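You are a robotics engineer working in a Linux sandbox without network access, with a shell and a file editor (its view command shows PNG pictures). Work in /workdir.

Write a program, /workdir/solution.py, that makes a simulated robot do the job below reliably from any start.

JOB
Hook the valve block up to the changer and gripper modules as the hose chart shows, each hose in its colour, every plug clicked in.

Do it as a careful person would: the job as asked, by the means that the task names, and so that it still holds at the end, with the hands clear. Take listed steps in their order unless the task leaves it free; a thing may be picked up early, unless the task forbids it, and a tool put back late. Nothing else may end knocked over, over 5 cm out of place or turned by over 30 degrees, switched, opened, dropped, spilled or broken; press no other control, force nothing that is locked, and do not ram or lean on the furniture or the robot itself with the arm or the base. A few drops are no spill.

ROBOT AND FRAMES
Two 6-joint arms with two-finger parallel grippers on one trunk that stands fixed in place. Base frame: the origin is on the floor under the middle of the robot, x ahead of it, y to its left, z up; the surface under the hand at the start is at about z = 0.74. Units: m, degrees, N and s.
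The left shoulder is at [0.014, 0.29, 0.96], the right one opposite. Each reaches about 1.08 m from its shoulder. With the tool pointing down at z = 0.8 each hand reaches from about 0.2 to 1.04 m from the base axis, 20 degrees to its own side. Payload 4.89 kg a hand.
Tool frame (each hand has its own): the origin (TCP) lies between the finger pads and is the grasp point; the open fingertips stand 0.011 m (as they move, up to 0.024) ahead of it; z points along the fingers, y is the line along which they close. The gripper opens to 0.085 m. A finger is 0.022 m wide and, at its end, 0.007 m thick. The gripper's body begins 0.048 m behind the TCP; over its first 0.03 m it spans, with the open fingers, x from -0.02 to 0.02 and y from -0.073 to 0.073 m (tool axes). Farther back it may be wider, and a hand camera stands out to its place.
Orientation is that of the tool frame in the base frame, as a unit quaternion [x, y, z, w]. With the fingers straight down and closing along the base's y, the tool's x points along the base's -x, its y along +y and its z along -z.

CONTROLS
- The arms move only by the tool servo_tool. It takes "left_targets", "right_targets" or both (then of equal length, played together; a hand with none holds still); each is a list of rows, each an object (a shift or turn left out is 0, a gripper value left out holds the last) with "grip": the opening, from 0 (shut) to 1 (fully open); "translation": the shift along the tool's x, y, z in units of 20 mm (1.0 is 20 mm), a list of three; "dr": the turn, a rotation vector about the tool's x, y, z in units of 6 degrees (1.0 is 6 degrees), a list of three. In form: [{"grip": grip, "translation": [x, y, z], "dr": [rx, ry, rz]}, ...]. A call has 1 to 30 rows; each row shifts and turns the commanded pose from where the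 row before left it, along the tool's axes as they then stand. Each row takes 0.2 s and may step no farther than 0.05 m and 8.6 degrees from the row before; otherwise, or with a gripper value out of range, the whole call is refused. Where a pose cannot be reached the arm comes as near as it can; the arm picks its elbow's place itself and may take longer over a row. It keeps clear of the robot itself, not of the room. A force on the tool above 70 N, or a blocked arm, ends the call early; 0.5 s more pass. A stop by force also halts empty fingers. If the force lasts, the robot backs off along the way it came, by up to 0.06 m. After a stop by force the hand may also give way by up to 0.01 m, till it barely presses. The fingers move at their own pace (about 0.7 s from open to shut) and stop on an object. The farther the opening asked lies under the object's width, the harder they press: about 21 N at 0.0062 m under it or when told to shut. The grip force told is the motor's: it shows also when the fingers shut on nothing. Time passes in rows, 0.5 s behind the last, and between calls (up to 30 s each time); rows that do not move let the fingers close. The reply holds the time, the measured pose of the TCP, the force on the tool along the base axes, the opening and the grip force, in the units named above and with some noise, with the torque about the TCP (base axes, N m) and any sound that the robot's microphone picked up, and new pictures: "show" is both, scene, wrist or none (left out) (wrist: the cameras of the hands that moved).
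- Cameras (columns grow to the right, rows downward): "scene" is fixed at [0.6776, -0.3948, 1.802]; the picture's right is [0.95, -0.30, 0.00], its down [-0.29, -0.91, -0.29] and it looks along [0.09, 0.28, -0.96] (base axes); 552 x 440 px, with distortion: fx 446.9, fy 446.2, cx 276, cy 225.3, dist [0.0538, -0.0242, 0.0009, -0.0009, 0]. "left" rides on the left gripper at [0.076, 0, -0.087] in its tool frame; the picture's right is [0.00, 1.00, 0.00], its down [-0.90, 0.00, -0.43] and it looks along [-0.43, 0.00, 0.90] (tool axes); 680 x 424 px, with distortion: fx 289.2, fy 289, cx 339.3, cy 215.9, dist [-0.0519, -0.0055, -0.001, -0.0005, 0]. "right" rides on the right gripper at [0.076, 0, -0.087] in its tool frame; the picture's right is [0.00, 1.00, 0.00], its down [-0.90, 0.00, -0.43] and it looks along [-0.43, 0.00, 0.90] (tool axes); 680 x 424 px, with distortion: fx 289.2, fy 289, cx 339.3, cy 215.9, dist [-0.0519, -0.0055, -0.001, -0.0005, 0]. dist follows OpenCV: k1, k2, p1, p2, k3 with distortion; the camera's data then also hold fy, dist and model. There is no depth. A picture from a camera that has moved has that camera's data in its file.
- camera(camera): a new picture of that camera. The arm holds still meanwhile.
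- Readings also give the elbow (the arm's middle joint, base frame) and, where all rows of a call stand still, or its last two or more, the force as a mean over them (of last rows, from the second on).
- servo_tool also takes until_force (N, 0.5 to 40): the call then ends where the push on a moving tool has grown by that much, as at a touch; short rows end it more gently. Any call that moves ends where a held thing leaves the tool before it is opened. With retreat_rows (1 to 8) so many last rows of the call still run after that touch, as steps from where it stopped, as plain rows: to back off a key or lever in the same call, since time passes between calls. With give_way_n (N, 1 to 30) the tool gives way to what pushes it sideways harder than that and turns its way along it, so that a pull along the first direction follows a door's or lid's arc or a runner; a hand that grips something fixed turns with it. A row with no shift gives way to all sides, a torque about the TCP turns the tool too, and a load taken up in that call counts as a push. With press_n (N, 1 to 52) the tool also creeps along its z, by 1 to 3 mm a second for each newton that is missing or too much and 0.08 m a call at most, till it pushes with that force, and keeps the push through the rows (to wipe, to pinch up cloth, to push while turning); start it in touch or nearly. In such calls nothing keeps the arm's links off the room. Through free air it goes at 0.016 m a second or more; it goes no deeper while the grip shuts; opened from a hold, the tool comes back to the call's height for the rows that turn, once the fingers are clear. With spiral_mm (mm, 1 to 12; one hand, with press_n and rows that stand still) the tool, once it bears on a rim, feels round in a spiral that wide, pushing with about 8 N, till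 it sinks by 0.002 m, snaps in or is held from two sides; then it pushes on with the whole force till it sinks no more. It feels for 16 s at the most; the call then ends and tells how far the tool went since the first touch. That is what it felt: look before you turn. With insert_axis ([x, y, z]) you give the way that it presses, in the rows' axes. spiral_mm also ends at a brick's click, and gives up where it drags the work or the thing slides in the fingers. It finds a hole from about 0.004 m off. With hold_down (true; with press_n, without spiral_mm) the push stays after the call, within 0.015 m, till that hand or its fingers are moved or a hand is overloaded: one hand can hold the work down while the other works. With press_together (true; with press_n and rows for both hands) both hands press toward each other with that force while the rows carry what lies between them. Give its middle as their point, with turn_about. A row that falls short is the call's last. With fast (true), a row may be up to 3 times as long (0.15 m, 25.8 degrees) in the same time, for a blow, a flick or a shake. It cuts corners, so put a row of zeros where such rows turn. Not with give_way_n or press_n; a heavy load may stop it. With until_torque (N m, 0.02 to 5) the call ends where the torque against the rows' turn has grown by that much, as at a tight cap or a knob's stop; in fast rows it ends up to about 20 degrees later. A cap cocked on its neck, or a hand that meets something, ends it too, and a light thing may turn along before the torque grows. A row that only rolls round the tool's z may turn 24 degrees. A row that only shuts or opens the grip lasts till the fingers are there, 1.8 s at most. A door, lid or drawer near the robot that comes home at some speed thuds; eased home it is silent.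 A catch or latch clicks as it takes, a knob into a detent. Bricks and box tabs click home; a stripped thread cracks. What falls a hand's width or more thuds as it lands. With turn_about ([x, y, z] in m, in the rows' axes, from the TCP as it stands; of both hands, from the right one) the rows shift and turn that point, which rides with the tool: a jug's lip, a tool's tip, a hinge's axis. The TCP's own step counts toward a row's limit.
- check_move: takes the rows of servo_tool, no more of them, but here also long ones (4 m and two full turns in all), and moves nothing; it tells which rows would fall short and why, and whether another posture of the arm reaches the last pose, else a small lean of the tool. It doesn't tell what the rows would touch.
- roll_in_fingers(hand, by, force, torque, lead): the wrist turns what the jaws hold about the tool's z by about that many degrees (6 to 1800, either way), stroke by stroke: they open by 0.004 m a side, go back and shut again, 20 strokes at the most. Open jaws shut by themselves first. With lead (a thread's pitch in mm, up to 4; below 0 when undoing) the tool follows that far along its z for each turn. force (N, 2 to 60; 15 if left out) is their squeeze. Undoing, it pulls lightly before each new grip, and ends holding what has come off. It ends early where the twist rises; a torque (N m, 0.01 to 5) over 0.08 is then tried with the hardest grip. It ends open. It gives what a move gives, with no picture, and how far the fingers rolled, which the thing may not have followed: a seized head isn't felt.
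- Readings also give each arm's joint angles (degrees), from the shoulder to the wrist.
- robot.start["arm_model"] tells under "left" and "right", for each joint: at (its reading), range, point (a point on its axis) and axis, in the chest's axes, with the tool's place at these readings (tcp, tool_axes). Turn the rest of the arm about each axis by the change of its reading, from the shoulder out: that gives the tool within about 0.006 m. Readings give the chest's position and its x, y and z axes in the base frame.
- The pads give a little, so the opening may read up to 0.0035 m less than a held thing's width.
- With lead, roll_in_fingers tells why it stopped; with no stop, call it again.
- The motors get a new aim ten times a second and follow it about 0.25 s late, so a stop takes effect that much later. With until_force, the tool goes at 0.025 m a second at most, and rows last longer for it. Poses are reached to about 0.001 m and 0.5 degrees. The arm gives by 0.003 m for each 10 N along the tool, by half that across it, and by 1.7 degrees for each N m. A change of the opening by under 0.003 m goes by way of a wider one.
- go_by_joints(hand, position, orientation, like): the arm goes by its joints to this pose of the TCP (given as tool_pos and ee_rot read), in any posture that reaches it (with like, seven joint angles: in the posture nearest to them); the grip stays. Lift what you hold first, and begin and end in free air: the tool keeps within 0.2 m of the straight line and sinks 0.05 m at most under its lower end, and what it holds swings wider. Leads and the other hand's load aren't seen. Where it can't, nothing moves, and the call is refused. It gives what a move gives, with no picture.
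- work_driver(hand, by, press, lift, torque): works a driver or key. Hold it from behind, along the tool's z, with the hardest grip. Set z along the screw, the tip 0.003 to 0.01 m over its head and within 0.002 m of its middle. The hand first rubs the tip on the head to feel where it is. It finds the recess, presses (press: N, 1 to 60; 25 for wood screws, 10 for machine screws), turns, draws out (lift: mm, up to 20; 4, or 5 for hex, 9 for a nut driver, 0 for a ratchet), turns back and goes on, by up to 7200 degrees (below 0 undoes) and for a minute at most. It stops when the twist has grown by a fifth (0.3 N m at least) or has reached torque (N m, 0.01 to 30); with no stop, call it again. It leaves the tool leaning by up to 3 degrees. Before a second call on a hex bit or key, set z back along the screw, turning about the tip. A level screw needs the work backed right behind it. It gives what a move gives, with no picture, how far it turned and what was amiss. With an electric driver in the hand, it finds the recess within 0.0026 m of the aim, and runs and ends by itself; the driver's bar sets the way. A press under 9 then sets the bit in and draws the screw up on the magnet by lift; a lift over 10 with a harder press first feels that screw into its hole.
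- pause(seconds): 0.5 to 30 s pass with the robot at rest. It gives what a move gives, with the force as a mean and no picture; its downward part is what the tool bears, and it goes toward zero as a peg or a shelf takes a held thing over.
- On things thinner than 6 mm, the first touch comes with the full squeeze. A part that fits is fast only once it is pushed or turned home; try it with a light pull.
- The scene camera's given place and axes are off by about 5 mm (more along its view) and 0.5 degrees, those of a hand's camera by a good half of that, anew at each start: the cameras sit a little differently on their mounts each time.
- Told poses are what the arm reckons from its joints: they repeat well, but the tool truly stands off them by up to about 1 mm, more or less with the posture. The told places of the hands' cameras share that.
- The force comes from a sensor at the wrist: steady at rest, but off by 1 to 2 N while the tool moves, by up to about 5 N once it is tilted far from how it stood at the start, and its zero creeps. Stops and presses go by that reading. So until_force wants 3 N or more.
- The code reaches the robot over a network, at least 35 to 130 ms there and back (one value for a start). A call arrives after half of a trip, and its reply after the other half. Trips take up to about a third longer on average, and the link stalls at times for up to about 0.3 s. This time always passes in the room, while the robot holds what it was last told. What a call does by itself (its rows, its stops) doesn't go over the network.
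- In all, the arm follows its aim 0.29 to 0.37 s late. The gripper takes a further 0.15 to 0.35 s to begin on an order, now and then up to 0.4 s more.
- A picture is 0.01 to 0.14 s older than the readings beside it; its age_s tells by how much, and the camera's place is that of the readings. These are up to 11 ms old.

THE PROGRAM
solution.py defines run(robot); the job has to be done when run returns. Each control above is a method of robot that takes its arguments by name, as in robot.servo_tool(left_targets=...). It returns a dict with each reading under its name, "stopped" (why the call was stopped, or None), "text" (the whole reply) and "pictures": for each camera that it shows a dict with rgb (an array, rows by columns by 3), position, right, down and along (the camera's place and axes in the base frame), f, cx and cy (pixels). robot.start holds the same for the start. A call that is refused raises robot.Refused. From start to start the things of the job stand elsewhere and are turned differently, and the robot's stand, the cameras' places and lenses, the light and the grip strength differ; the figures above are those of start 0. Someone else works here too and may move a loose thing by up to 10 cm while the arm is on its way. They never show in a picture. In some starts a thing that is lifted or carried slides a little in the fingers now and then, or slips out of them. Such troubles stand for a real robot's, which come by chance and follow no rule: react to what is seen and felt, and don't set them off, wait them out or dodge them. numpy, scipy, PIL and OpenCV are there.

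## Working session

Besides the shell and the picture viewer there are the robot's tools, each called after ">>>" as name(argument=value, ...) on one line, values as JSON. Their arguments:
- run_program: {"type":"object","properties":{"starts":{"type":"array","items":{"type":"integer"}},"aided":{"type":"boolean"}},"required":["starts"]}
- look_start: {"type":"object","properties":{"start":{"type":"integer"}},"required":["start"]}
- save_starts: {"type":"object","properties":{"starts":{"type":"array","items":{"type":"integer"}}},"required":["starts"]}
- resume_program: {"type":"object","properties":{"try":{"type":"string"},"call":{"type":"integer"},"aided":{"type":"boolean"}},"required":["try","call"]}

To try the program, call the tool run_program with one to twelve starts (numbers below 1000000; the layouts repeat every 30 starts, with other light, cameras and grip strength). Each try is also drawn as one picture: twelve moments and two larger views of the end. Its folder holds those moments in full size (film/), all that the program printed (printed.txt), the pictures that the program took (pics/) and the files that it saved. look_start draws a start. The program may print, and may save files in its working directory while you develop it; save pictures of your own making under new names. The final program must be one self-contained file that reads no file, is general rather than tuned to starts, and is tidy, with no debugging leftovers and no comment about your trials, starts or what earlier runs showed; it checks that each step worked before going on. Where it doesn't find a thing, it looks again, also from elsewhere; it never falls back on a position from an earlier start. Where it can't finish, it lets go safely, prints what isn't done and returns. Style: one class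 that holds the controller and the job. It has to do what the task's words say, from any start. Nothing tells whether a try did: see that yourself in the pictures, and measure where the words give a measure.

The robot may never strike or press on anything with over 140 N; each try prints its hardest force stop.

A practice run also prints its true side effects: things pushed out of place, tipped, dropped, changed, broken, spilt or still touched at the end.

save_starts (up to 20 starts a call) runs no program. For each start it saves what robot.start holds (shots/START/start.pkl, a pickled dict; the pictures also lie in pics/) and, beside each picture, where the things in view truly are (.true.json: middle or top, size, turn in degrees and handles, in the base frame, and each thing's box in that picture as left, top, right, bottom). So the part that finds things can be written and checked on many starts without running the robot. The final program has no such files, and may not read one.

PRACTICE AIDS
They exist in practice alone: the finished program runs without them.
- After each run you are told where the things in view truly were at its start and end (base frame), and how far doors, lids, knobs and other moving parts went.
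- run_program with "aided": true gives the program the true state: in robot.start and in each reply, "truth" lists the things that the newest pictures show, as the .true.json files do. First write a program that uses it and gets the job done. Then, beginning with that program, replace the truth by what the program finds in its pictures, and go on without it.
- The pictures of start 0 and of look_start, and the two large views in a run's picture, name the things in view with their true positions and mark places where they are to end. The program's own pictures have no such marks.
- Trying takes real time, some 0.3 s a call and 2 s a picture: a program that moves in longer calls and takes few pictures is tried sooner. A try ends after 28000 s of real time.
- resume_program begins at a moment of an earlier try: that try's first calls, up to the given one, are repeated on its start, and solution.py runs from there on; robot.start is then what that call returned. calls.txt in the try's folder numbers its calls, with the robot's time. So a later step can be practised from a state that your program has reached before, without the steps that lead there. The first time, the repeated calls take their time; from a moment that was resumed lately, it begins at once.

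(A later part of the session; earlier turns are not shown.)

```bash
cd /workdir; cat job.py | sed -n 1,520p
```

```text
"""Hooks the valve block up to the changer and gripper modules as the hose chart shows.

The hand cameras find the ports, read the chart and trace the hoses. Each hose is hoisted by
one plug until it hangs free, so that it comes to lie on top of the others; that plug is
clicked in, and then the one that trails.

A pose is [x, y, z, yaw, tilt, roll] of the TCP: with all angles zero the fingers point down,
and tilt swings their tips forward, in the direction of yaw.
"""
from functools import lru_cache
from itertools import combinations, permutations, product
from types import SimpleNamespace as Record

import cv2
import numpy as np
from scipy.optimize import least_squares, linear_sum_assignment
from scipy.spatial import cKDTree
from scipy.spatial.transform import Rotation

SIDE = {"left": 1, "right": -1}
COLOURS = ("red", "yellow", "blue")
YELLOW, BRASS = 1, 3                            # colour maps; that of brass follows COLOURS
AHEAD, LEFT, UP = np.eye(3)

BENCH = 0.74
APRON, WING = 0.345, 0.32                       # bench in front of the ports, and beside them
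BLOCK_TOP = BENCH + 0.085
CARRY = BENCH + 0.125                           # height of the TCP over blocks and hoses

CAMERA = np.array([0.076, 0.0, -0.087])         # hand camera in the tool frame
CLEAR_ROWS = 236                                # picture rows that the fingers never cover
HEEL = np.array([0.011, 0.0, 0.024])            # lowest corner of a tilted fingertip
STROKE = 0.085                                  # widest opening of the fingers

HOSE_RADIUS = 0.002
HOSE_LENGTH = 0.445
HOSE_STEP = 0.005                               # between the points of a traced hose
PLUG_RADIUS = 0.007
PLUG_HALF = 0.021                               # from a plug's middle to its tip or tail
SEATED = 0.011                                  # from a seated plug's middle to the face
HANG = HOSE_LENGTH + 2 * PLUG_HALF              # of a hose that is held by one plug


class HoseJob:
    """Controller of both arms, and the job that they do."""

    def __init__(self, robot):
        self.robot = robot
        self.state = robot.start
        self.random = np.random.default_rng(0)
        self.aim = {hand: np.zeros(6) for hand in SIDE}
        self.aim = {hand: self.pose(hand) for hand in SIDE}
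        self.heard = ""
        self.holder = None                      # hand that has taken something
        self.mount = {hand: np.zeros(6) for hand in SIDE}
        self.white = {}
        self.ports = self.block = None          # places from left to right, and their blocks
        self.sockets = {}                       # x, y, z and yaw of the ports for each hand
        self.chart = []
        self.seated = {}                        # colour of the plug in each filled port
        self.seats_in_doubt = False
        self.trailing = 0.0                     # y of the begun hose's loose plug
        self.strangers = []                     # plugs of the other loose hoses
        self.setbacks = []                      # places where something went wrong
        self.fruitless = 0                      # steps since the last gain

    # ------------------------------------------------------------------ motion

    @staticmethod
    def attitude(pose):
        """Rotation of the tool frame in a pose."""
        turn = Rotation.from_euler("ZYX", pose[..., 3:] * [1, -1, 1], degrees=True)
        return turn * Rotation.from_quat([0, 1, 0, 0])

    @staticmethod
    def heading(yaw, pitch=0.0):
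        """Unit vectors for angles in degrees."""
        yaw, pitch = np.broadcast_arrays(np.radians(yaw), np.radians(pitch))
        return np.stack([np.cos(yaw) * np.cos(pitch), np.sin(yaw) * np.cos(pitch),
                         np.sin(pitch)], -1)

    @staticmethod
    def wrap(angle):
        return (angle + 180) % 360 - 180

    @staticmethod
    def shifted(pose, shift):
        moved = np.array(pose, float)
        moved[..., :3] += shift
        return moved

    def backed(self, pose, distance):
        """A pose drawn back along the fingers."""
        return self.shifted(pose, -distance * self.attitude(pose).apply(UP))

    def placed(self, point, place, yaw, tilt, roll=0.0):
        """Pose that puts a point of the tool frame at a place."""
        pose = np.stack(np.broadcast_arrays(*np.transpose(place), yaw, tilt, roll), -1)
        pose[..., :3] -= self.attitude(pose).apply(point)
        return pose

    def pose(self, hand):
        """Measured pose, its yaw counted on from that of the aim."""
        turn = Rotation.from_quat(self.state[f"{hand}_ee_rot"]) * self.attitude(np.zeros(6)).inv()
        yaw, pitch, roll = turn.as_euler("ZYX", degrees=True)
        yaw = self.aim[hand][3] + self.wrap(yaw - self.aim[hand][3])
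        return np.r_[self.state[f"{hand}_tool_pos"], yaw, -pitch, roll]

    def force(self, hand):
        return np.array(self.state[f"{hand}_force"], float)

    def opening(self, hand):
        return self.state[f"{hand}_opening"]

    def reaches(self, hand, pose):
        """Whether the arm gets to poses with its elbow still bent and its wrist in range."""
        along = self.attitude(pose).apply(UP)
        wrist = pose[..., :3] - 0.242 * along - [0.06, 0.42 * SIDE[hand], 0.96]
        radius = np.maximum(np.hypot(wrist[..., 0], wrist[..., 1]), 0.2)
        azimuth = np.degrees(np.arctan2(wrist[..., 1], wrist[..., 0]) + SIDE[hand] * np.arcsin(0.134 / radius))
        link = np.cross(along, self.heading(azimuth + 90))
        fore = wrist - 0.1 * link / np.linalg.norm(link, axis=-1, keepdims=True)
        stretch = np.hypot(np.sum(fore * self.heading(azimuth), axis=-1), fore[..., 2])
        return (radius > 0.3) & (stretch < 0.806) & (np.abs(pose[..., 3] - azimuth) < 165)

    def rows(self, start, path, step):
        """Rows of servo_tool that lead from a pose through further ones."""
        rows = []
        for end in path:
            count = int(np.ceil(max(np.linalg.norm(end[:3] - start[:3]) / step,
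                                    np.abs(end[3:] - start[3:]).sum() / 8.4, 1)))
            poses = np.linspace(start, end, count + 1)
            for here, there in zip(poses, poses[1:]):
                back = self.attitude(here).inv()
                turn = (back * self.attitude(there)).as_rotvec(degrees=True)
                rows.append({"translation": (back.apply(there[:3] - here[:3]) / 0.02).tolist(),
                             "dr": (turn / 6).tolist()})
            start = end
        return rows

    def servo(self, rows, **options):
        """Plays rows for one hand or both; tells whether they ran to their end."""
        count = max(map(len, rows.values()))
        self.heard = ""
        for first in range(0, count, 30):
            part = {f"{hand}_targets": (own + [{}] * (count - len(own)))[first:first + 30]
                    for hand, own in rows.items()}
            self.state = self.robot.servo_tool(**part, **options)
            self.heard += str(self.state.get("heard") or "")
            self.seats_in_doubt |= "pop" in self.heard
            if self.state["stopped"] or "out of reach" in self.state["text"]:
                self.aim.update({hand: self.pose(hand) for hand in rows})
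                return False
        return True

    def move(self, paths, grip=None, step=0.045, rest=0, **options):
        """Takes hands through their poses; raises RuntimeError if one doesn't get there."""
        rows = {hand: self.rows(self.aim[hand], path, step) + [{} for _ in range(rest)]
                for hand, path in paths.items()}
        if grip is not None:
            for own in rows.values():
                own[0]["grip"] = grip
        if not self.servo(rows, **options):
            raise RuntimeError(f"a move ended early: {self.state['stopped'] or 'out of reach'}")
        for hand, path in paths.items():
            self.aim[hand] = np.array(path[-1], float)
            error = self.pose(hand) - self.aim[hand]
            if np.linalg.norm(error[:3]) > 0.015:
                self.aim[hand] += error
                raise RuntimeError("a hand ended off its aim")
            if np.linalg.norm(self.force(hand)) < 3.5:
                self.aim[hand] += 0.5 * error

    def go(self, hand, *path, **options):
        self.move({hand: path}, **options)

    def feel(self, hand, goal, force, step=0.004):
        """Moves toward a pose until the push on the tool has grown by a force."""
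        if self.servo({hand: self.rows(self.aim[hand], [goal], step)}, until_force=force):
            self.aim[hand] = goal

    def set_grip(self, hand, opening):
        self.servo({hand: [{"grip": opening / STROKE}]})

    @staticmethod
    def rest_pose(hand):
        return np.array([0.46, 0.60 * SIDE[hand], 1.05, 0, 0, 0])

    def make_room(self, hand):
        """Sends the other arm to its rest."""
        other = next(name for name in SIDE if name != hand)
        if np.linalg.norm(self.aim[other][:3] - self.rest_pose(other)[:3]) > 0.02:
            self.go(other, self.rest_pose(other))

    # ---------------------------------------------------------------- pictures

    def look(self, paths, grip=None):
        """Moves the hands and gives a picture from each."""
        self.move(paths, grip=grip, rest=1, show="wrist")
        return {hand: self.shot(hand, self.state["pictures"][hand]) for hand in paths}

    def look_from(self, hand, *path, grip=None):
        return self.look({hand: path}, grip)[hand]

    def shot(self, hand, picture):
        """A picture with its camera, corrected for that camera's colour cast and mount."""
        rgb = picture["rgb"].astype(np.float32)
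        if hand not in self.white:
            bench = np.median(rgb[:CLEAR_ROWS // 2].reshape(-1, 3), axis=0)
            self.white[hand] = bench / bench.mean()
        axes = Rotation.from_matrix([picture[name] for name in ("right", "down", "along")])
        shot = Record(rgb=rgb / self.white[hand], maps=None,
                      eye=np.array(picture["position"], float), axes=axes.as_matrix(),
                      focus=np.array([picture["f"], picture.get("fy", picture["f"])]),
                      centre=np.array([picture["cx"], picture["cy"]]),
                      dist=np.array(picture.get("dist", np.zeros(5)), float))
        return self.remounted(shot, self.mount[hand])

    @staticmethod
    def remounted(shot, mount):
        """The shot with its camera shifted and turned in its own axes."""
        return Record(**{**vars(shot), "eye": shot.eye + mount[:3] @ shot.axes,
                         "axes": Rotation.from_rotvec(mount[3:]).as_matrix() @ shot.axes})

    @staticmethod
    def project(shot, points):
        """Pixels at which points show."""
        seen = (points - shot.eye) @ shot.axes.T
        depth = np.maximum(seen[..., 2], 1e-4)
        x, y = seen[..., 0] / depth, seen[..., 1] / depth
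        if shot.dist.any():
            k1, k2, p1, p2, k3 = shot.dist
            r2 = np.minimum(x * x + y * y, 3.0)
            scale = 1 + r2 * (k1 + r2 * (k2 + r2 * k3)) + 2 * (p1 * y + p2 * x)
            x, y = x * scale + p2 * r2, y * scale + p1 * r2
        return np.stack([x, y], -1) * shot.focus + shot.centre

    @staticmethod
    def locate(view, pixels):
        """Points of a rectified view's plane that show at pixels."""
        return view.origin + np.asarray(pixels, float) @ view.axes[:2] * view.pitch

    @staticmethod
    def sample(image, pixels):
        """Interpolated values of an image at pixels, zero outside it."""
        flat = np.float32(pixels).reshape(-1, 2)
        grid = np.resize(flat, (-(-len(flat) // 512), 512, 2))
        values = cv2.remap(image, grid, None, cv2.INTER_LINEAR)
        tail = image.shape[2:]
        return values.reshape((-1,) + tail)[:len(flat)].reshape(np.shape(pixels)[:-1] + tail)

    def rectify(self, shots, middle, across, down, size, pitch):
        """Shots from one place joined into the view of a plane, pitch metres to the pixel."""
        axes = np.array([across, down, np.cross(across, down)], float)
        origin = middle - np.array(size) / 2 @ axes[:2]
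        eye = np.mean([shot.eye for shot in shots], axis=0)
        corner = axes @ (origin - eye)
        view = Record(eye=eye, axes=axes, dist=np.zeros(5), maps=None,
                      focus=np.full(2, corner[2] / pitch), centre=-corner[:2] / pitch,
                      origin=origin, pitch=pitch)
        columns, rows = (np.arange(round(length / pitch)) for length in size)
        points = self.locate(view, np.dstack(np.meshgrid(columns, rows)))
        total, weights = 0, 0
        for shot in shots:
            pixels = np.float32(self.project(shot, points))
            u, v = pixels[..., 0], pixels[..., 1]
            inside = np.minimum(np.minimum(u, shot.rgb.shape[1] - 1 - u), np.minimum(v, CLEAR_ROWS - v))
            weight = np.clip(inside, 0, 12)
            colours = cv2.remap(shot.rgb, pixels, None, cv2.INTER_CUBIC, borderMode=cv2.BORDER_REPLICATE)
            total, weights = total + colours * weight[..., None], weights + weight
        view.seen = weights > 0
        view.rgb = np.clip(total / np.maximum(weights, 1e-6)[..., None], 0, 255)
        return view

    def colour_maps(self, shot):
        """How far each pixel is red, yellow, blue and brass, from 0 to 1."""
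        if shot.maps is None:
            rgb = cv2.GaussianBlur(shot.rgb, (0, 0), 0.5)
            hue, saturation, value = cv2.split(cv2.cvtColor(rgb, cv2.COLOR_RGB2HSV))
            vivid = saturation * value / (value + 15)

            def ramp(values, low, high):
                return np.clip((values - low) / (high - low), 0, 1)

            def near(middle, half):
                return ramp(np.abs(self.wrap(hue - middle)), half + 5, half - 5)

            lemon = ramp((rgb[..., 1] - rgb[..., 2]) / (value + 5), 0.5, 0.6)
            shot.maps = np.float32(np.dstack([ramp(vivid, 0.15, 0.6) * near(0, 20),
                                              ramp(vivid, 0.15, 0.65) * near(50, 20),
                                              ramp(vivid, 0.2, 0.6) * near(220, 30),
                                              ramp(vivid, 0.12, 0.45) * near(42, 20) * (1 - lemon)]))
        return shot.maps

    # ------------------------------------------------------------------- ports

    def viewpoint(self, target, distance, yaw, elevation, side=0.0):
        """Pose from which the hand's camera sees a target just short of the fingertips."""
        eye = target - distance * self.heading(yaw, -elevation) + side * self.heading(yaw + 90)
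        return self.placed(CAMERA, eye, yaw, 78 - elevation)

    @staticmethod
    def ring_response(view):
        """How much each pixel of an upright view looks like the middle of a brass ring."""
        half = int(0.013 / view.pitch)
        radius = np.hypot(*np.mgrid[-half:half + 1, -half:half + 1]) * view.pitch

        def mean(image, inner, outer):
            kernel = np.clip(np.minimum(radius - inner, outer - radius) / view.pitch + 0.5, 0, 1)
            return cv2.filter2D(image, -1, np.float32(kernel / kernel.sum()))

        red, green, blue = cv2.split(view.rgb)
        warmth = (red + green) / 2 - blue
        ring = mean(red, 0.0035, 0.0075)
        warmer = mean(warmth, 0.0035, 0.008) - mean(warmth, 0.0085, 0.012)
        darker = ring - mean(red, -1, 0.0025)
        return np.sqrt(np.maximum(warmer, 0) * np.maximum(darker, 0)) / (ring + 20)

    @staticmethod
    def peaks(response, least, apart):
        """Local maxima as (column, row), to a fraction of a pixel, the strongest first."""
        top = (response >= cv2.dilate(response, np.ones((apart, apart)))) & (response > least)
        row, column = np.add(np.nonzero(top[1:-1, 1:-1]), 1)
        found = []
        for down, across in ((0, 1), (1, 0)):
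            before, after = (response[row + k * down, column + k * across] for k in (-1, 1))
            bend = np.maximum(2 * response[row, column] - before - after, 1e-9)
            found.append((row if down else column) + (after - before) / bend / 2)
        return np.transpose(found)[np.argsort(-response[row, column])]

    def ring_row(self, shot, depth):
        """Points on the lines of sight to the longest row of rings, from left to right."""
        view = self.rectify([shot], np.array([depth, shot.eye[1], BENCH + 0.04]),
                            -LEFT, -UP, (1.1, 0.16), 0.001)
        response = self.ring_response(view)
        found = self.peaks(response, 0.5 * response.max(), 15)[:40]
        best = found[:0]
        for one, other in combinations(found, 2):
            run, rise = other - one
            if abs(run) > 100 and abs(rise / run) < 0.08:
                off = found[:, 1] - one[1] - (found[:, 0] - one[0]) * rise / run
                best = max(best, found[np.abs(off) < 2.5], key=len)
        return self.locate(view, best[np.argsort(best[:, 0])])

    @staticmethod
    def meeting_point(eyes, points):
        """Point nearest to the lines of sight from eyes through points."""
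        rays = np.subtract(points, eyes)
        rays /= np.linalg.norm(rays, axis=1, keepdims=True)
        across = np.eye(3) - rays[:, :, None] * rays[:, None]
        return np.linalg.solve(across.sum(axis=0), np.einsum("kij,kj->i", across, eyes))

    def sightings(self, shot, ports):
        """Which of the ports show in a shot, and at what pixels."""
        across = (ports[-1] - ports[0]) * [1, 1, 0]
        width = np.linalg.norm(across)
        view = self.rectify([shot], (ports[0] + ports[-1]) / 2, across / width, -UP,
                            (width + 0.06, 0.06), 0.0005)
        whole = cv2.erode(np.uint8(view.seen), np.ones((45, 45)))
        found = self.locate(view, self.peaks(self.ring_response(view) * whole, 0.2, 41))
        gap, nearest = cKDTree(found).query(ports)
        seen = np.nonzero((gap < 0.014) & (np.linalg.norm(ports - shot.eye, axis=1) < 0.36))[0]
        return seen, self.project(shot, found[nearest[seen]])

    def find_ports(self):
        """Finds the row of ports, and parts it into the blocks by its gaps."""
        self.make_room("left")
        for depth, middle in product((0.9, 0.84, 0.96), (0.0, 0.08, -0.08)):
            target = np.array([depth, middle, BENCH + 0.04])
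            shots = [self.look_from("left", self.viewpoint(target, 0.43, 0, elevation), grip=1)
                     for elevation in (44, 22)]
            rows = [self.ring_row(shot, depth) for shot in shots]
            if len(rows[0]) != len(rows[1]) or len(rows[0]) < 6:
                continue
            ports = np.array([self.meeting_point([shot.eye for shot in shots], pair)
                              for pair in zip(*rows)])
            gaps = np.linalg.norm(np.diff(ports, axis=0), axis=1)
            block = np.r_[0, np.cumsum(gaps > 1.3 * np.median(gaps))]
            if block[-1] == 2 and 2 * np.sum(block == 1) == len(ports):
                self.ports, self.block = ports, block
                return
        raise RuntimeError("the ports were not found")

    def calibrate(self, hand):
        """Looks at the hand's half of the ports from several sides, and fits both the camera's
        seat on the hand and the places of the ports as this arm reckons them."""
        self.make_room(hand)
        self.mount[hand] = np.zeros(6)
        half = len(self.ports) // 2
        own = self.ports[:half] if hand == "left" else self.ports[half:]
        middle = own.mean(axis=0)
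        poses = [self.viewpoint(middle, 0.26, yaw, elevation)
                 for yaw, elevation in ((0, 60), (36, 42), (-36, 42), (0, 28))]
        poses += [self.viewpoint((middle + end) / 2, 0.19, 0, 45) for end in own[[0, -1]]]
        shots = [self.look_from(hand, pose, grip=1) for pose in poses if self.reaches(hand, pose)]
        sightings = [self.sightings(shot, self.ports) for shot in shots]
        if sum(len(seen) >= 4 for seen, _ in sightings) < 4:
            raise RuntimeError(f"the {hand} camera could not make out the ports")

        members = [np.nonzero(self.block == block)[0] for block in range(3)]
        middles = np.array([self.ports[member].mean(axis=0) for member in members])
        place = np.concatenate([member - member.mean() for member in members])
        pitch = np.median(np.linalg.norm(np.diff(self.ports, axis=0), axis=1))
        spread = np.r_[[0.005] * 3, [0.006] * 3, [0.02] * 9, [3.0] * 3, 0.001]

        def layout(values):
            along = self.heading(values[15:18] - 90)[self.block] * (pitch + values[18])
            return (middles + values[6:15].reshape(3, 3))[self.block] + place[:, None] * along

        def misfit(values):
            ports = layout(values)
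            errors = [(self.project(self.remounted(shot, values[:6]), ports[seen]) - pixels) / 0.3
                      for shot, (seen, pixels) in zip(shots, sightings)]
            return np.r_[np.concatenate(errors).ravel(), values / spread]

        values = least_squares(misfit, np.zeros(19), x_scale=spread, loss="soft_l1").x
        self.mount[hand] = values[:6]
        self.sockets[hand] = np.c_[layout(values), values[15:18][self.block]]
        own[:] = layout(values)[:half] if hand == "left" else layout(values)[half:]
        return [self.remounted(shot, values[:6]) for shot in shots]

    def share_sockets(self):
        """Gives each hand the module that only the other has seen, set off as the valve block is."""
        left, right = self.sockets["left"], self.sockets["right"]
        offset = (left - right)[self.block == 1].mean(axis=0)
        left[self.block == 2] = right[self.block == 2] + offset
        right[self.block == 0] = left[self.block == 0] - offset

    # ------------------------------------------------------------------- chart

    @staticmethod
    def glyph(patch):
        """The leftmost dark letter that lies wholly in a patch, scaled to a common size."""
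        grey = patch.mean(axis=2)
        paper = np.percentile(grey, 75)
        ink = np.clip((paper - grey) / (paper - np.percentile(grey, 2) + 1), 0, 1)
        _, _, boxes, _ = cv2.connectedComponentsWithStats(np.uint8(ink > 0.45))
        boxes = [box for box in boxes[1:] if 0.4 < box[3] / len(grey) < 0.97 and box[0] > 0]
        if not boxes:
            raise RuntimeError("a letter can't be read")
        left, top, width, height, _ = min(boxes, key=lambda box: box[0])
        letter = cv2.resize(ink[top:top + height, left:left + width], (16, 24),
                            interpolation=cv2.INTER_AREA)
        letter = cv2.GaussianBlur(letter, (0, 0), 1.0).ravel()
        return (letter - letter.mean()) / letter.std()

    def port_label(self, port, shots):
        """The letter over a port, from the shot that shows it largest."""
        middle = self.ports[port] + 0.018 * UP
        views = [self.rectify([shot], middle, -LEFT, -UP, (0.03, 0.02), 0.0002) for shot in shots]
        views = [view for view in views if view.seen.all()]
        if not views:
            raise RuntimeError("a port's label was not in sight")
        view = max(views, key=lambda view: (middle - view.eye)[0] / np.linalg.norm(middle - view.eye) ** 2.5)
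        return self.glyph(view.rgb)

    def chart_lines(self, shot, count):
        """Colour of the bar and letter beside it for each line of the chart, from the top."""
        view = self.rectify([shot], shot.eye + 0.35 * shot.axes[2] - 0.1 * shot.axes[1],
                            -shot.axes[0], -shot.axes[1], (0.6, 0.32), 0.0006)
        bars = []
        for colour in range(len(COLOURS)):
            mask = np.uint8(self.colour_maps(view)[..., colour] > 0.5)
            for outline in cv2.findContours(mask, cv2.RETR_EXTERNAL, cv2.CHAIN_APPROX_NONE)[0]:
                (x, y), sides, _ = cv2.minAreaRect(outline)
                if max(sides) > 5 * min(sides) > 40 and cv2.contourArea(outline) > 0.7 * np.prod(sides):
                    points = outline[:, 0]
                    ends = [points[np.abs(points[:, 0] - end) < 6].mean(axis=0)
                            for end in (points[:, 0].min(), points[:, 0].max())]
                    bars.append((y, colour, ends))
        if len(bars) != count:
            raise RuntimeError("the chart is not wholly in sight")
        bars.sort(key=lambda bar: bar[0])
        square = [(x, 40 + 80 * line) for line in range(count) for x in (-800, -20)]
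        warp, _ = cv2.findHomography(np.concatenate([ends for _, _, ends in bars]), np.float32(square))
        letters = cv2.warpPerspective(view.rgb, warp, (180, 80 * count), flags=cv2.INTER_CUBIC)
        return [(colour, self.glyph(letters[80 * line:80 * line + 80]))
                for line, (_, colour, _) in enumerate(bars)]

    def read_chart(self, shots):
        """Gives (valve port, module port, colour) for each line, by matching the chart's letters
        with the labels on the modules."""
        valves, modules = np.nonzero(self.block == 1)[0], np.nonzero(self.block != 1)[0]
        labels = np.array([self.port_label(port, shots) for port in modules])
        self.make_room("left")
        likeness, readings = 0, []
        for side, back, tilt in product((0, 0.04, -0.04), (0.075, 0.11), (64, 56)):
            eye = self.ports[valves].mean(axis=0) + [-back, side, 0.22]
            shot = self.look_from("left", self.placed(CAMERA, eye, 0, tilt), grip=1)
            try:
                colours, letters = zip(*self.chart_lines(shot, len(valves)))
            except RuntimeError:
                continue
            likeness = likeness + (letters - np.mean(letters, axis=0)) @ (labels - labels.mean(axis=0)).T
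            _, order = linear_sum_assignment(likeness, maximize=True)
            reading = list(zip(valves.tolist(), modules[order].tolist(), colours))
            if reading in readings:
                return reading
            readings.append(reading)
        raise RuntimeError("the chart could not be read")

    # ------------------------------------------------------------------- plugs

    @staticmethod
    def plug_pattern(gap):
        """Points just in and outside a plug's outlines (mm along it, across it and toward the
        camera), with the weights that they give to the sleeve's colour and to brass."""
        rows = [(-10, 2, 6.5, 1, 0), (-2, 2, 6.5, 1, 0)]
        for sign in (1, -1):
            inward = sign * gap
            rows += [(along, 7 - inward, 0, sign, 0) for along in (-14, -9, -4, 1)]
            rows += [(-18.5, 5.4 - inward, -2.5, sign, 0), (-21 + inward, 3.4 - sign, -1.5, sign, 0)]
            for across, up in ((2, 7), (5, 5)):
                rows += [(5 + inward, across, up, 0, sign), (11 - inward, across, up, 0, sign / 2)]
        return rows

    @staticmethod
    def hose_pattern(gap):
        """The same for a short piece of hose."""
        return [(along, across, 0, weight, 0) for along in (-9, -4.5, 0, 4.5, 9)
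```

```bash
cd /workdir; cat job.py | sed -n 520,930p
```

```text
        return [(along, across, 0, weight, 0) for along in (-9, -4.5, 0, 4.5, 9)
                for across, weight in ((0.7, 1), (2.2 + gap, -0.7))]

    def agreement(self, shots, colour, pattern, parts):
        """How well parts (rows of x, y, z, yaw, pitch) agree with the shots, 1 at best."""
        pattern = np.r_[pattern, np.multiply(pattern, [1, -1, 1, 1, 1])]
        points, weights = pattern[:, :3] / 1000, pattern[:, 3:] / np.maximum(pattern[:, 3:], 0).sum()
        axis = self.heading(parts[:, 3], parts[:, 4])
        score = 0
        for shot in shots:
            across = np.cross(axis, shot.eye - parts[:, :3])
            across /= np.linalg.norm(across, axis=1, keepdims=True)
            frames = np.stack([axis, across, np.cross(across, axis)], 1)
            pixels = self.project(shot, parts[:, None, :3] + points @ frames)
            values = self.sample(self.colour_maps(shot), pixels)
            score = score + values[..., colour] @ weights[:, 0] + values[..., BRASS] @ weights[:, 1]
        return score / len(shots)

    def fit(self, shots, colour, pattern, guesses, spread, gaps, count=500):
        """Refines guesses of a plug or a piece of hose by random steps along the rows of
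        `spread`; steps and pattern narrow from round to round."""
        parts, spread = np.atleast_2d(guesses), np.array(spread, float)
        for gap in gaps:
            steps = self.random.normal(size=(count, len(spread))) @ spread
            parts = np.r_[parts, self.random.choice(parts, count) + steps]
            scores = self.agreement(shots, colour, pattern(gap), parts)
            parts, spread = parts[np.argsort(-scores)[:12]], spread * 0.6
        return Record(colour=colour, at=parts[0, :3], yaw=self.wrap(parts[0, 3]), pitch=parts[0, 4],
                      score=scores.max(), eye=shots[0].eye, port=None)

    def fit_plug(self, shots, colour, guesses, *search):
        """Fits a plug both ways round, and gives the one whose collar and hose agree better."""
        one = self.fit(shots, colour, self.plug_pattern, guesses, *search)
        reverse = [*one.at - 0.016 * self.heading(one.yaw, one.pitch), one.yaw + 180, -one.pitch]
        both = one, self.fit(shots, colour, self.plug_pattern, reverse, *search)
        stubs = np.array([[*self.tail(plug, 0.0095), plug.yaw, plug.pitch] for plug in both])
        scores = np.array([plug.score for plug in both])
        plug = both[np.argmax(scores + 0.3 * self.agreement(shots, colour, self.hose_pattern(2.3), stubs))]
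        plug.score = scores.max()
        return plug

    def find_plugs(self, view, colour, keep):
        """The plugs of one colour in the part of a view from above that `keep` marks."""
        solid = cv2.GaussianBlur(cv2.blur(self.colour_maps(view)[..., colour] * keep, (7, 7)), (0, 0), 1.3)
        spread = np.diag([0.003, 0.003, 0, 8, 0])
        plugs = []
        for point in self.locate(view, self.peaks(solid, 0.55, 7)[:30]):
            point[2] = BENCH + PLUG_RADIUS
            guesses = np.array([[*point + ahead * self.heading(yaw), yaw, 0]
                                for yaw in range(0, 360, 15) for ahead in (0, 0.005, 0.01)])
            scores = self.agreement([view], colour, self.plug_pattern(2.5), guesses)
            plugs.append(self.fit_plug([view], colour, guesses[np.argsort(-scores)[:8]], spread, (2.5, 2, 1.8), 150))
        return [plug for plug in plugs if plug.score > 0.45]

    def tail(self, plug, beyond=0.0):
        return plug.at - (PLUG_HALF + beyond) * self.heading(plug.yaw, plug.pitch)

    def close_look(self, hand, part, yaw):
        """Pictures of a part from one side, and then along the way that the fingers will come."""
        outward = np.sign(part.at[1] - self.ports[:, 1].mean()) * np.sign(np.cos(np.radians(yaw)))
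        sides = (outward,) if part.at[0] > self.ports[:, 0].min() - 0.01 else (outward, -outward)
        for turn, elevation, side in product((yaw, yaw / 2, 0), (68, 58, 48), sides):
            poses = [self.viewpoint(part.at, 0.21, turn, elevation, off) for off in (0.11 * side, 0)]
            if self.reaches(hand, np.array(poses)).all():
                return [self.look_from(hand, pose, grip=0) for pose in poses]
        raise RuntimeError("there is no way to look closely")

    def locate_part(self, shots, part, pattern):
        """Where a part that was seen from above lies in space."""
        sight = (part.eye - part.at) / (part.eye - part.at)[2]
        guesses = [[*part.at + rise * sight, part.yaw, 0] for rise in (0, 0, 0, 0.005, 0.012, 0.022, 0.035)]
        spread, gaps = np.diag([0.004, 0.004, 0.004, 9, 10]), (3, 2.2, 1.6, 1.2, 1, 1, 1)
        if pattern == self.plug_pattern:
            return self.fit_plug(shots, part.colour, guesses, spread, gaps, 900)
        spread[:3, :3] = 0.003 * self.heading(part.yaw + 90), 0.004 * sight, np.zeros(3)
        return self.fit(shots, part.colour, pattern, guesses, spread, gaps, 900)

    def cover(self, shot, plug):
        """Area in mm2 of a plug that hoses of other colours hide."""
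        along, across = np.mgrid[-16:19, -5:6].reshape(2, -1)
        sleeve, tip = along < 3, (along >= 3) & (np.abs(across) < 3)
        axis = self.heading(plug.yaw, plug.pitch)
        sideways = np.cross(axis, shot.eye - plug.at)
        points = plug.at + np.c_[along, across] @ [axis, sideways / np.linalg.norm(sideways)] / 1000
        foreign = self.sample(self.colour_maps(shot), self.project(shot, points))[:, :BRASS] > 0.5
        foreign[:, plug.colour] = False
        foreign[tip, YELLOW] = False
        return int(np.sum(foreign.any(axis=1) & (sleeve | tip)))

    # ------------------------------------------------------------------- hoses

    def panorama(self, places):
        """The bench from above, as each hand's camera sees it from its place along the blocks."""
        depth = self.ports[:, 0].mean() - 0.225
        shots = [self.look({hand: [self.placed(CAMERA, [depth, y, BENCH + 0.36], 0, tilt)]
                            for hand, y in places.items()}, grip=1) for tilt in (14, -18)]
        middle = np.r_[self.ports[:, :2].mean(axis=0) - [0.16, 0], BENCH + 0.004]
        return [self.rectify([taken[hand] for taken in shots], middle, -LEFT, -AHEAD,
                             (1.44, 0.56), 0.00125) for hand in places]

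    def block_gap(self, points):
        """How far points lie outside the ground that the blocks and the chart stand on."""
        ahead = self.ports[:, 0].min() - points[..., 0]
        beside = np.maximum(points[..., 1] - self.ports[0, 1], self.ports[-1, 1] - points[..., 1]) - 0.02
        return np.hypot(np.maximum(ahead, 0), np.maximum(beside, 0))

    def seated_plug(self, port, view):
        """A plug in a port, as it shows in a view from above."""
        at = self.locate(view, self.project(view, self.ports[port] - SEATED * AHEAD))
        return Record(colour=self.seated[port], at=at, yaw=0.0, pitch=0.0, port=port, eye=view.eye)

    def overview(self, views):
        """Joins views from above; each part comes from the camera that is nearest to it."""
        rows, columns = views[0].seen.shape
        ground = self.locate(views[0], np.dstack(np.meshgrid(np.arange(columns), np.arange(rows))))
        source = np.argmin([np.abs(ground[..., 1] - view.eye[1]) + ~view.seen for view in views], axis=0)
        plugs, maps = [], 0
        for index, view in enumerate(views):
            keep = view.seen & (self.block_gap(ground) > 0)
            maps = maps + self.colour_maps(view) * (keep & (source == index))[..., None]
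            keep &= cv2.dilate(np.uint8(source == index), np.ones((1, 51))) > 0
            seated = [self.seated_plug(port, view) for port in self.seated]
            plugs += [plug for colour in range(len(COLOURS)) for plug in self.find_plugs(view, colour, keep)
                      if all(np.linalg.norm((plug.at - other.at) * [0.45, 1, 1]) > 0.014
                             for other in seated if other.colour == colour)]
        seen = np.any([view.seen for view in views], axis=0)
        scene = Record(**{**vars(views[0]), "maps": maps, "seen": seen, "ground": ground, "plugs": []})
        for plug in sorted(plugs, key=lambda plug: -plug.score):
            if all(np.linalg.norm(plug.at - other.at) > 0.0115 for other in scene.plugs):
                scene.plugs.append(plug)
        return scene

    @staticmethod
    def on_map(scene, points):
        """Pixels of a view from above that lie under points."""
        return (points - scene.origin) @ scene.axes[:2].T / scene.pitch

    def outline(self, scene, plugs, margin):
        """Mask of the plugs in a view from above."""
        mask = np.zeros(scene.seen.shape, np.uint8)
        for plug in plugs:
            ends = plug.at + np.outer([-0.015, 0.009], self.heading(plug.yaw))
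            one, other = np.int32(np.round(self.on_map(scene, ends))).tolist()
            cv2.line(mask, one, other, 1, round(2 * (PLUG_RADIUS + margin) / scene.pitch))
        return mask > 0

    def hose_likeness(self, scene, colour):
        """1 along the middle of a hose of that colour, 0 on bare bench, and between where
        something else may hide it."""
        maps = cv2.GaussianBlur(scene.maps[..., :BRASS], (0, 0), 0.6)
        ridges = maps / np.maximum(cv2.dilate(maps, np.ones((5, 5))), 0.25)
        hidden = 0.55 * np.maximum(np.delete(ridges, colour, 2).max(axis=2), ~scene.seen)
        likeness = np.maximum(np.minimum(ridges[..., colour] / 0.85, 1), hidden)
        return np.float32(np.where(self.outline(scene, scene.plugs, 0.001), 0.55, likeness))

    def trace(self, scene, likeness, plug, others):
        """Follows the hose from a plug by a beam search. Gives cost and course of the best way
        of a hose's length to each of the other plugs, and under None as far as it shows."""
        turns = np.radians([0, -4, 4, -10, 10, -19, 19, -32, 32])

        def outlet(end):
            tail, middle = self.on_map(scene, np.array([self.tail(end), end.at])) @ [1, 1j]
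            return tail, np.angle(tail - middle)

        start, angle = outlet(plug)
        sideways = np.linspace(-2, 2, 3)[:, None] * 1j * np.exp(1j * angle)
        places, angles = (part.ravel() for part in np.broadcast_arrays(start + sideways, angle + turns))
        costs = np.zeros(len(places))
        history, best = [], {None: (np.inf,)}
        outlets = [outlet(other) for other in others]
        raised = [0 if plug.port is None and other.port is None else 0.015 for other in others]
        for count in range(1, int(1.2 * HOSE_LENGTH / HOSE_STEP)):
            length = count * HOSE_STEP
            angles = (angles[:, None] + turns).ravel()
            move = HOSE_STEP / scene.pitch * np.exp(1j * angles)
            places = np.repeat(places, len(turns)) + move
            gain = sum(self.sample(likeness, np.c_[at.real, at.imag]) for at in (places, places - move / 2))
            costs = (costs[:, None] + 2 * turns ** 2).ravel() + 1 - gain / 2
            order = np.argsort(costs)
            cells = (places.real // 2.5 * 1000 + places.imag // 2.5) * 100 + angles % (2 * np.pi) // 0.2
            kept = order[np.sort(np.unique(cells[order], return_index=True)[1])[:700]]
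            places, angles, costs = places[kept], angles[kept], costs[kept]
            history.append((places, kept // len(turns)))
            if length < HOSE_LENGTH:
                best[None] = min(best[None], (costs[0] - 0.35 * count, count, 0))
            for index, (end, outward) in enumerate(outlets if length > 0.7 * HOSE_LENGTH else ()):
                miss = np.abs(places - end) * scene.pitch
                excess = length + miss - HOSE_LENGTH - raised[index]
                total = (costs + (miss / 0.005) ** 2 + 2 * (1 + np.cos(angles - outward))
                         + np.hypot(1, excess / 0.01) - 1)
                state = np.argmin(total)
                if miss[state] < 0.012 and total[state] < best.get(index, (np.inf,))[0]:
                    best[index] = (total[state], count, state)
        ways = {}
        for index, (cost, count, state) in best.items():
            course = []
            for places, parents in history[count - 1::-1]:
                course.append(places[state])
                state = parents[state]
            course = np.array([start] + course[::-1])
            ways[index] = cost, self.locate(scene, np.c_[course.real, course.imag])
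        return ways

    def pairings(self, ends, ways):
        """Every way to pair ends off, with its cost; an end may stay single."""
        if not ends:
            return [(0.0, [])]
        first, options = ends[0], []
        for cost, pairs in self.pairings(ends[1:], ways):
            options.append((cost + 14, pairs + [(first,)]))
        for other in ends[1:]:
            if (first, other) in ways:
                options += [(cost + ways[first, other][0], pairs + [(first, other)])
                            for cost, pairs in self.pairings([end for end in ends[1:] if end != other], ways)]
        return options

    def find_hoses(self, scene, colour, anchors):
        """Pairs the loose plugs of a colour, and the seated ones whose hose is still loose."""
        count = 2 * sum(row[2] == colour for row in self.chart) - list(self.seated.values()).count(colour)
        ends = [plug for plug in anchors if plug.colour == colour]
        ends += [plug for plug in scene.plugs if plug.colour == colour][:count + 1]
        likeness = self.hose_likeness(scene, colour)
        ways = {}
        for one, plug in enumerate(ends):
            traced = self.trace(scene, likeness, plug, ends)
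            ways[one,] = traced.pop(None)
            for other, (cost, course) in traced.items():
                pair = min(one, other), max(one, other)
                cost += self.unlikelihood(ends[pair[0]], ends[pair[1]])
                if one != other and ends[pair[1]].port is None and cost < ways.get(pair, (np.inf,))[0]:
                    ways[pair] = cost, course if one < other else course[::-1]
        options = sorted(self.pairings(list(range(len(ends))), ways))
        hoses = []
        for pair in options[0][1]:
            rival = min((cost for cost, pairs in options if pair not in pairs), default=np.inf)
            hoses.append(Record(colour=colour, ends=[ends[index] for index in pair], course=ways[pair][1],
                                certainty=rival - options[0][0]))
        return hoses

    def unlikelihood(self, one, other):
        """Cost of pairing a seated plug with one that lies where another hose's plug lay before."""
        unmoved = any(plug.colour == other.colour and np.linalg.norm(plug.at - other.at) < 0.012
                      and abs(self.wrap(plug.yaw - other.yaw)) < 20 for plug in self.strangers)
        return 10.0 if one.port is not None and unmoved else 0.0

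    def survey(self, places, colours):
        """Looks at the bench from above and makes out the loose hoses of these colours."""
        views = self.panorama(places)
        scene = self.overview(views)
        anchors = [self.seated_plug(port, min(views, key=lambda view: abs(view.eye[1] - self.ports[port, 1])))
                   for row in self.open_rows() for port in row[:2] if port in self.seated]
        scene.hoses = [hose for colour in colours for hose in self.find_hoses(scene, colour, anchors)]
        return scene

    def clutter(self, scene, hoses):
        """Places where a hose or plug shows that is not one of these hoses."""
        coloured = scene.maps[..., :BRASS] > 0.25
        for hose in hoses:
            plugs = self.outline(scene, hose.ends, 0.004)
            course = np.int32(np.round(self.on_map(scene, hose.course)))
            coloured[cv2.polylines(np.uint8(plugs), [course], False, 1, 7) > 0, hose.colour] = False
            coloured[plugs & (hose.colour != YELLOW), YELLOW] = False
        return scene.ground[cv2.morphologyEx(np.uint8(coloured.any(axis=2)), cv2.MORPH_OPEN, np.ones((2, 2))) > 0]

    def level_axes(self, yaw):
        return self.heading(np.array([yaw, yaw + 90]))

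    def body(self, course, plugs):
        """Points along a hose's course and round plugs."""
        rim = np.array(list(product((-0.015, -0.005, 0.005, 0.018), (-0.005, 0.005))))
        return np.vstack([course] + [plug.at + rim @ self.level_axes(plug.yaw) for plug in plugs])

    def hemming(self, part, points, reach=0.014):
        """How far points intrude where the fingers take a part: 1 on it, 0 from `reach` away."""
        offsets = np.abs((points - part.at) @ self.level_axes(part.yaw).T + [0.002, 0])
        gap = np.linalg.norm(np.maximum(offsets - [0.016, PLUG_RADIUS], 0), axis=1).min(initial=1)
        return max(1 - gap / reach, 0) ** 1.5

    # ---------------------------------------------------------------- handling

    @staticmethod
    def grip_point(tilt, ahead=0.015, above=0.0058):
        """Middle of a held plug in the tool frame: so far ahead of the fingers' heel and above it,
        the fingers tilted that much against the plug."""
        cos, sin = np.cos(np.radians(tilt)), np.sin(np.radians(tilt))
        return HEEL + ahead * np.array([-cos, 0, sin]) + above * np.array([-sin, 0, -cos])

    def clears_blocks(self, pose):
        """Whether fingers, knuckles and camera keep off the blocks in a pose."""
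        corners = np.array([(-0.011, 0.02, 0.02), (0.011, 0.02, 0.02), (-0.02, 0.056, -0.05),
                            (0.02, 0.056, -0.05), (0.1, 0.046, -0.08)])
        corners = pose[:3] + self.attitude(pose).apply(np.r_[corners, corners * [1, -1, 1]])
        return np.all((self.block_gap(corners) > 0.002) | (corners[:, 2] > BLOCK_TOP))

    def plug_grasp(self, hand, plug, port):
        """Pose in which a hand can take a plug so as to put it into a port, or None. Where the
        wrist can't turn far enough, the fingers stand a little askew and turn the plug."""
        yaws = np.array([plug.yaw, plug.yaw - np.copysign(360, plug.yaw)])
        yaws = np.ravel(yaws - np.sign(yaws) * (np.abs(yaws) > 120) * [[0], [7], [14]])
        for wanted in (20, 28):
            tilt = np.clip(wanted + plug.pitch, -20, 38) - plug.pitch
            held = self.grip_point(tilt)
            poses = np.vstack([self.placed(held, plug.at, yaws, tilt + plug.pitch),
                               self.placed(held, self.ports[port] - 0.006 * AHEAD, 0, tilt)])
            usable = self.reaches(hand, poses) & self.reaches(hand, self.backed(poses, 0.09)) & (5 < tilt < 42)
            for pose in filter(self.clears_blocks, poses[:-1][usable[:-1] & usable[-1]]):
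                return pose
        return None

    def setbacks_at(self, at):
        """How often something went wrong at about this place."""
        return sum(np.linalg.norm((at - place)[:2]) < 0.025 for place in self.setbacks)

    def take(self, hand, pose, width):
        """Grips something of that width. The fingers come down shut and open just above it, to
        part the hoses that hang near by."""
        self.go(hand, self.backed(pose, 0.09), self.backed(pose, width + 0.02), grip=0)
        self.feel(hand, self.backed(pose, width + 0.0035), 6)
        self.set_grip(hand, width + 0.009)
        self.feel(hand, pose, 12, step=0.003)
        if np.linalg.norm(self.pose(hand)[:3] - pose[:3]) > 0.0045:
            raise RuntimeError("something is in the fingers' way")
        self.set_grip(hand, 0)
        if not max(width - 0.0035, 0.0015) < self.opening(hand) < width + 0.0025:
            raise RuntimeError("the fingers missed it")
        self.holder = hand

    def let_go(self, hand):
        self.holder = None
        self.set_grip(hand, 2 * PLUG_RADIUS + 0.009)
        self.go(hand, self.backed(self.aim[hand], 0.025), self.backed(self.aim[hand], 0.09))

    def carry(self, hand, *path, **options):
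        """Moves with something in the fingers, and checks that it is still there."""
        before = self.opening(hand)
        self.go(hand, *path, **options)
        if self.opening(hand) < 0.5 * before:
            raise RuntimeError("it slipped out of the fingers")

    def tow(self, hand, *path):
        """Carries slowly, and stops before a hose that is caught can pull a plug out."""
        self.carry(hand, *path, until_force=5 + max(self.fruitless - 4, 0))

    def flight(self, start, drop, landing, end):
        """Poses that lift a hose until a length `drop` of it hangs free, carry it over to where
        its lower plug is to land, and pay it out along the bench's front on the way to `end`."""
        face = self.ports[:, 0].mean()
        front = face - APRON + 0.15
        places = [(np.clip(start[0], front, face - 0.07), start[1], CARRY),
                  (np.clip(start[0], front, face - 0.13), start[1], BENCH + drop + 0.06),
                  (front, landing, BENCH + drop + 0.06)]
        places += [(front, landing + way * (end[1] - landing), BENCH + rise * drop)
                   for way, rise in ((0, 0.97), (0.4, 0.92), (0.75, 0.75), (1, 0.45))]
        return np.vstack([self.backed(start, 0.03), self.placed(np.zeros(3), places, 0, 55 * drop / HANG), end])

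    def fly(self, hand, path):
        """Follows a flight; it eases in and out of the traverse, so that the hose doesn't swing."""
        self.carry(hand, *path[:2], step=0.025)
        self.tow(hand, path[2])
        share = np.linspace(0, 1, 28)[1:, None]
        share -= np.sin(2 * np.pi * share) / (2 * np.pi)
        self.carry(hand, *path[2] + share * (path[3] - path[2]), rest=3)
        self.carry(hand, *path[4:], step=0.02)

    def recover(self):
        """Puts down what a hand still holds, and lifts both hands clear."""
        hand, self.holder = self.holder, None
        if hand and self.opening(hand) > 0.0015:
            (x, y, z, yaw, _, _), face = self.aim[hand], self.ports[:, 0].mean()
            x = np.clip(x, face - APRON + 0.1, face - 0.15)
            y += 0.4 * max(z - CARRY, 0) * np.sign(0.2 * SIDE[hand] - y)
            for goal in (self.shifted(self.aim[hand], max(CARRY - z, 0) * UP), np.r_[x, y, CARRY, yaw, 20, 0]):
                self.feel(hand, goal, 6, step=0.025)
            self.feel(hand, np.r_[self.aim[hand][:2], BENCH + 0.032, yaw, 20, 0], 6, step=0.01)
            self.let_go(hand)
        for hand in SIDE:
            if self.aim[hand][2] < CARRY - 0.015:
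                self.let_go(hand)

    # -------------------------------------------------------------- connecting

    def pick_plug(self, hand, rough, port):
        """Looks closely at a plug and takes it; gives its place in the tool frame and the tilt
        of the fingers against it."""
        wary = self.setbacks_at(rough.at) < 3
        self.setbacks.append(rough.at)
        self.make_room(hand)
        shots = self.close_look(hand, rough, self.plug_grasp(hand, rough, port)[3])
        plug = self.locate_part(shots, rough, self.plug_pattern)
        plug.pitch -= 4 * (plug.colour == YELLOW)       # a yellow sleeve blends into the brass
        if plug.at[2] < BENCH + PLUG_RADIUS + 0.0012 and abs(plug.pitch) < 8:
            plug.at[2], plug.pitch = (plug.at[2] + BENCH + PLUG_RADIUS) / 2, 0.0
        if plug.score < 0.4 or cKDTree(self.ports - SEATED * AHEAD).query(plug.at)[0] < 0.012:
            raise RuntimeError("the plug is not where it was seen")
        pose = self.plug_grasp(hand, plug, port)
        if pose is None or (wary and self.cover(shots[-1], plug) > 15):
            self.setbacks.append(rough.at)
            raise RuntimeError("the plug can't be got at")
        self.take(hand, pose, 2 * PLUG_RADIUS)
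        return self.attitude(pose).inv().apply(plug.at - self.aim[hand][:3]), pose[4] - plug.pitch

    def facing(self, hand, port, held, tilt, gap, shift=(0, 0, 0)):
        """Pose that holds the plug in line with a port, its tip `gap` short of the face."""
        socket = self.sockets[hand][port]
        return self.placed(held, socket[:3] + shift - (PLUG_HALF + gap) * self.heading(socket[3]),
                           socket[3], tilt)

    def over_port(self, hand, port, held, tilt, rise=0.028):
        return self.facing(hand, port, held, tilt, 0.011, rise * UP - 0.3 * (rise - 0.028) * AHEAD)

    def hoisting(self, hand, start, port, side, tilt):
```

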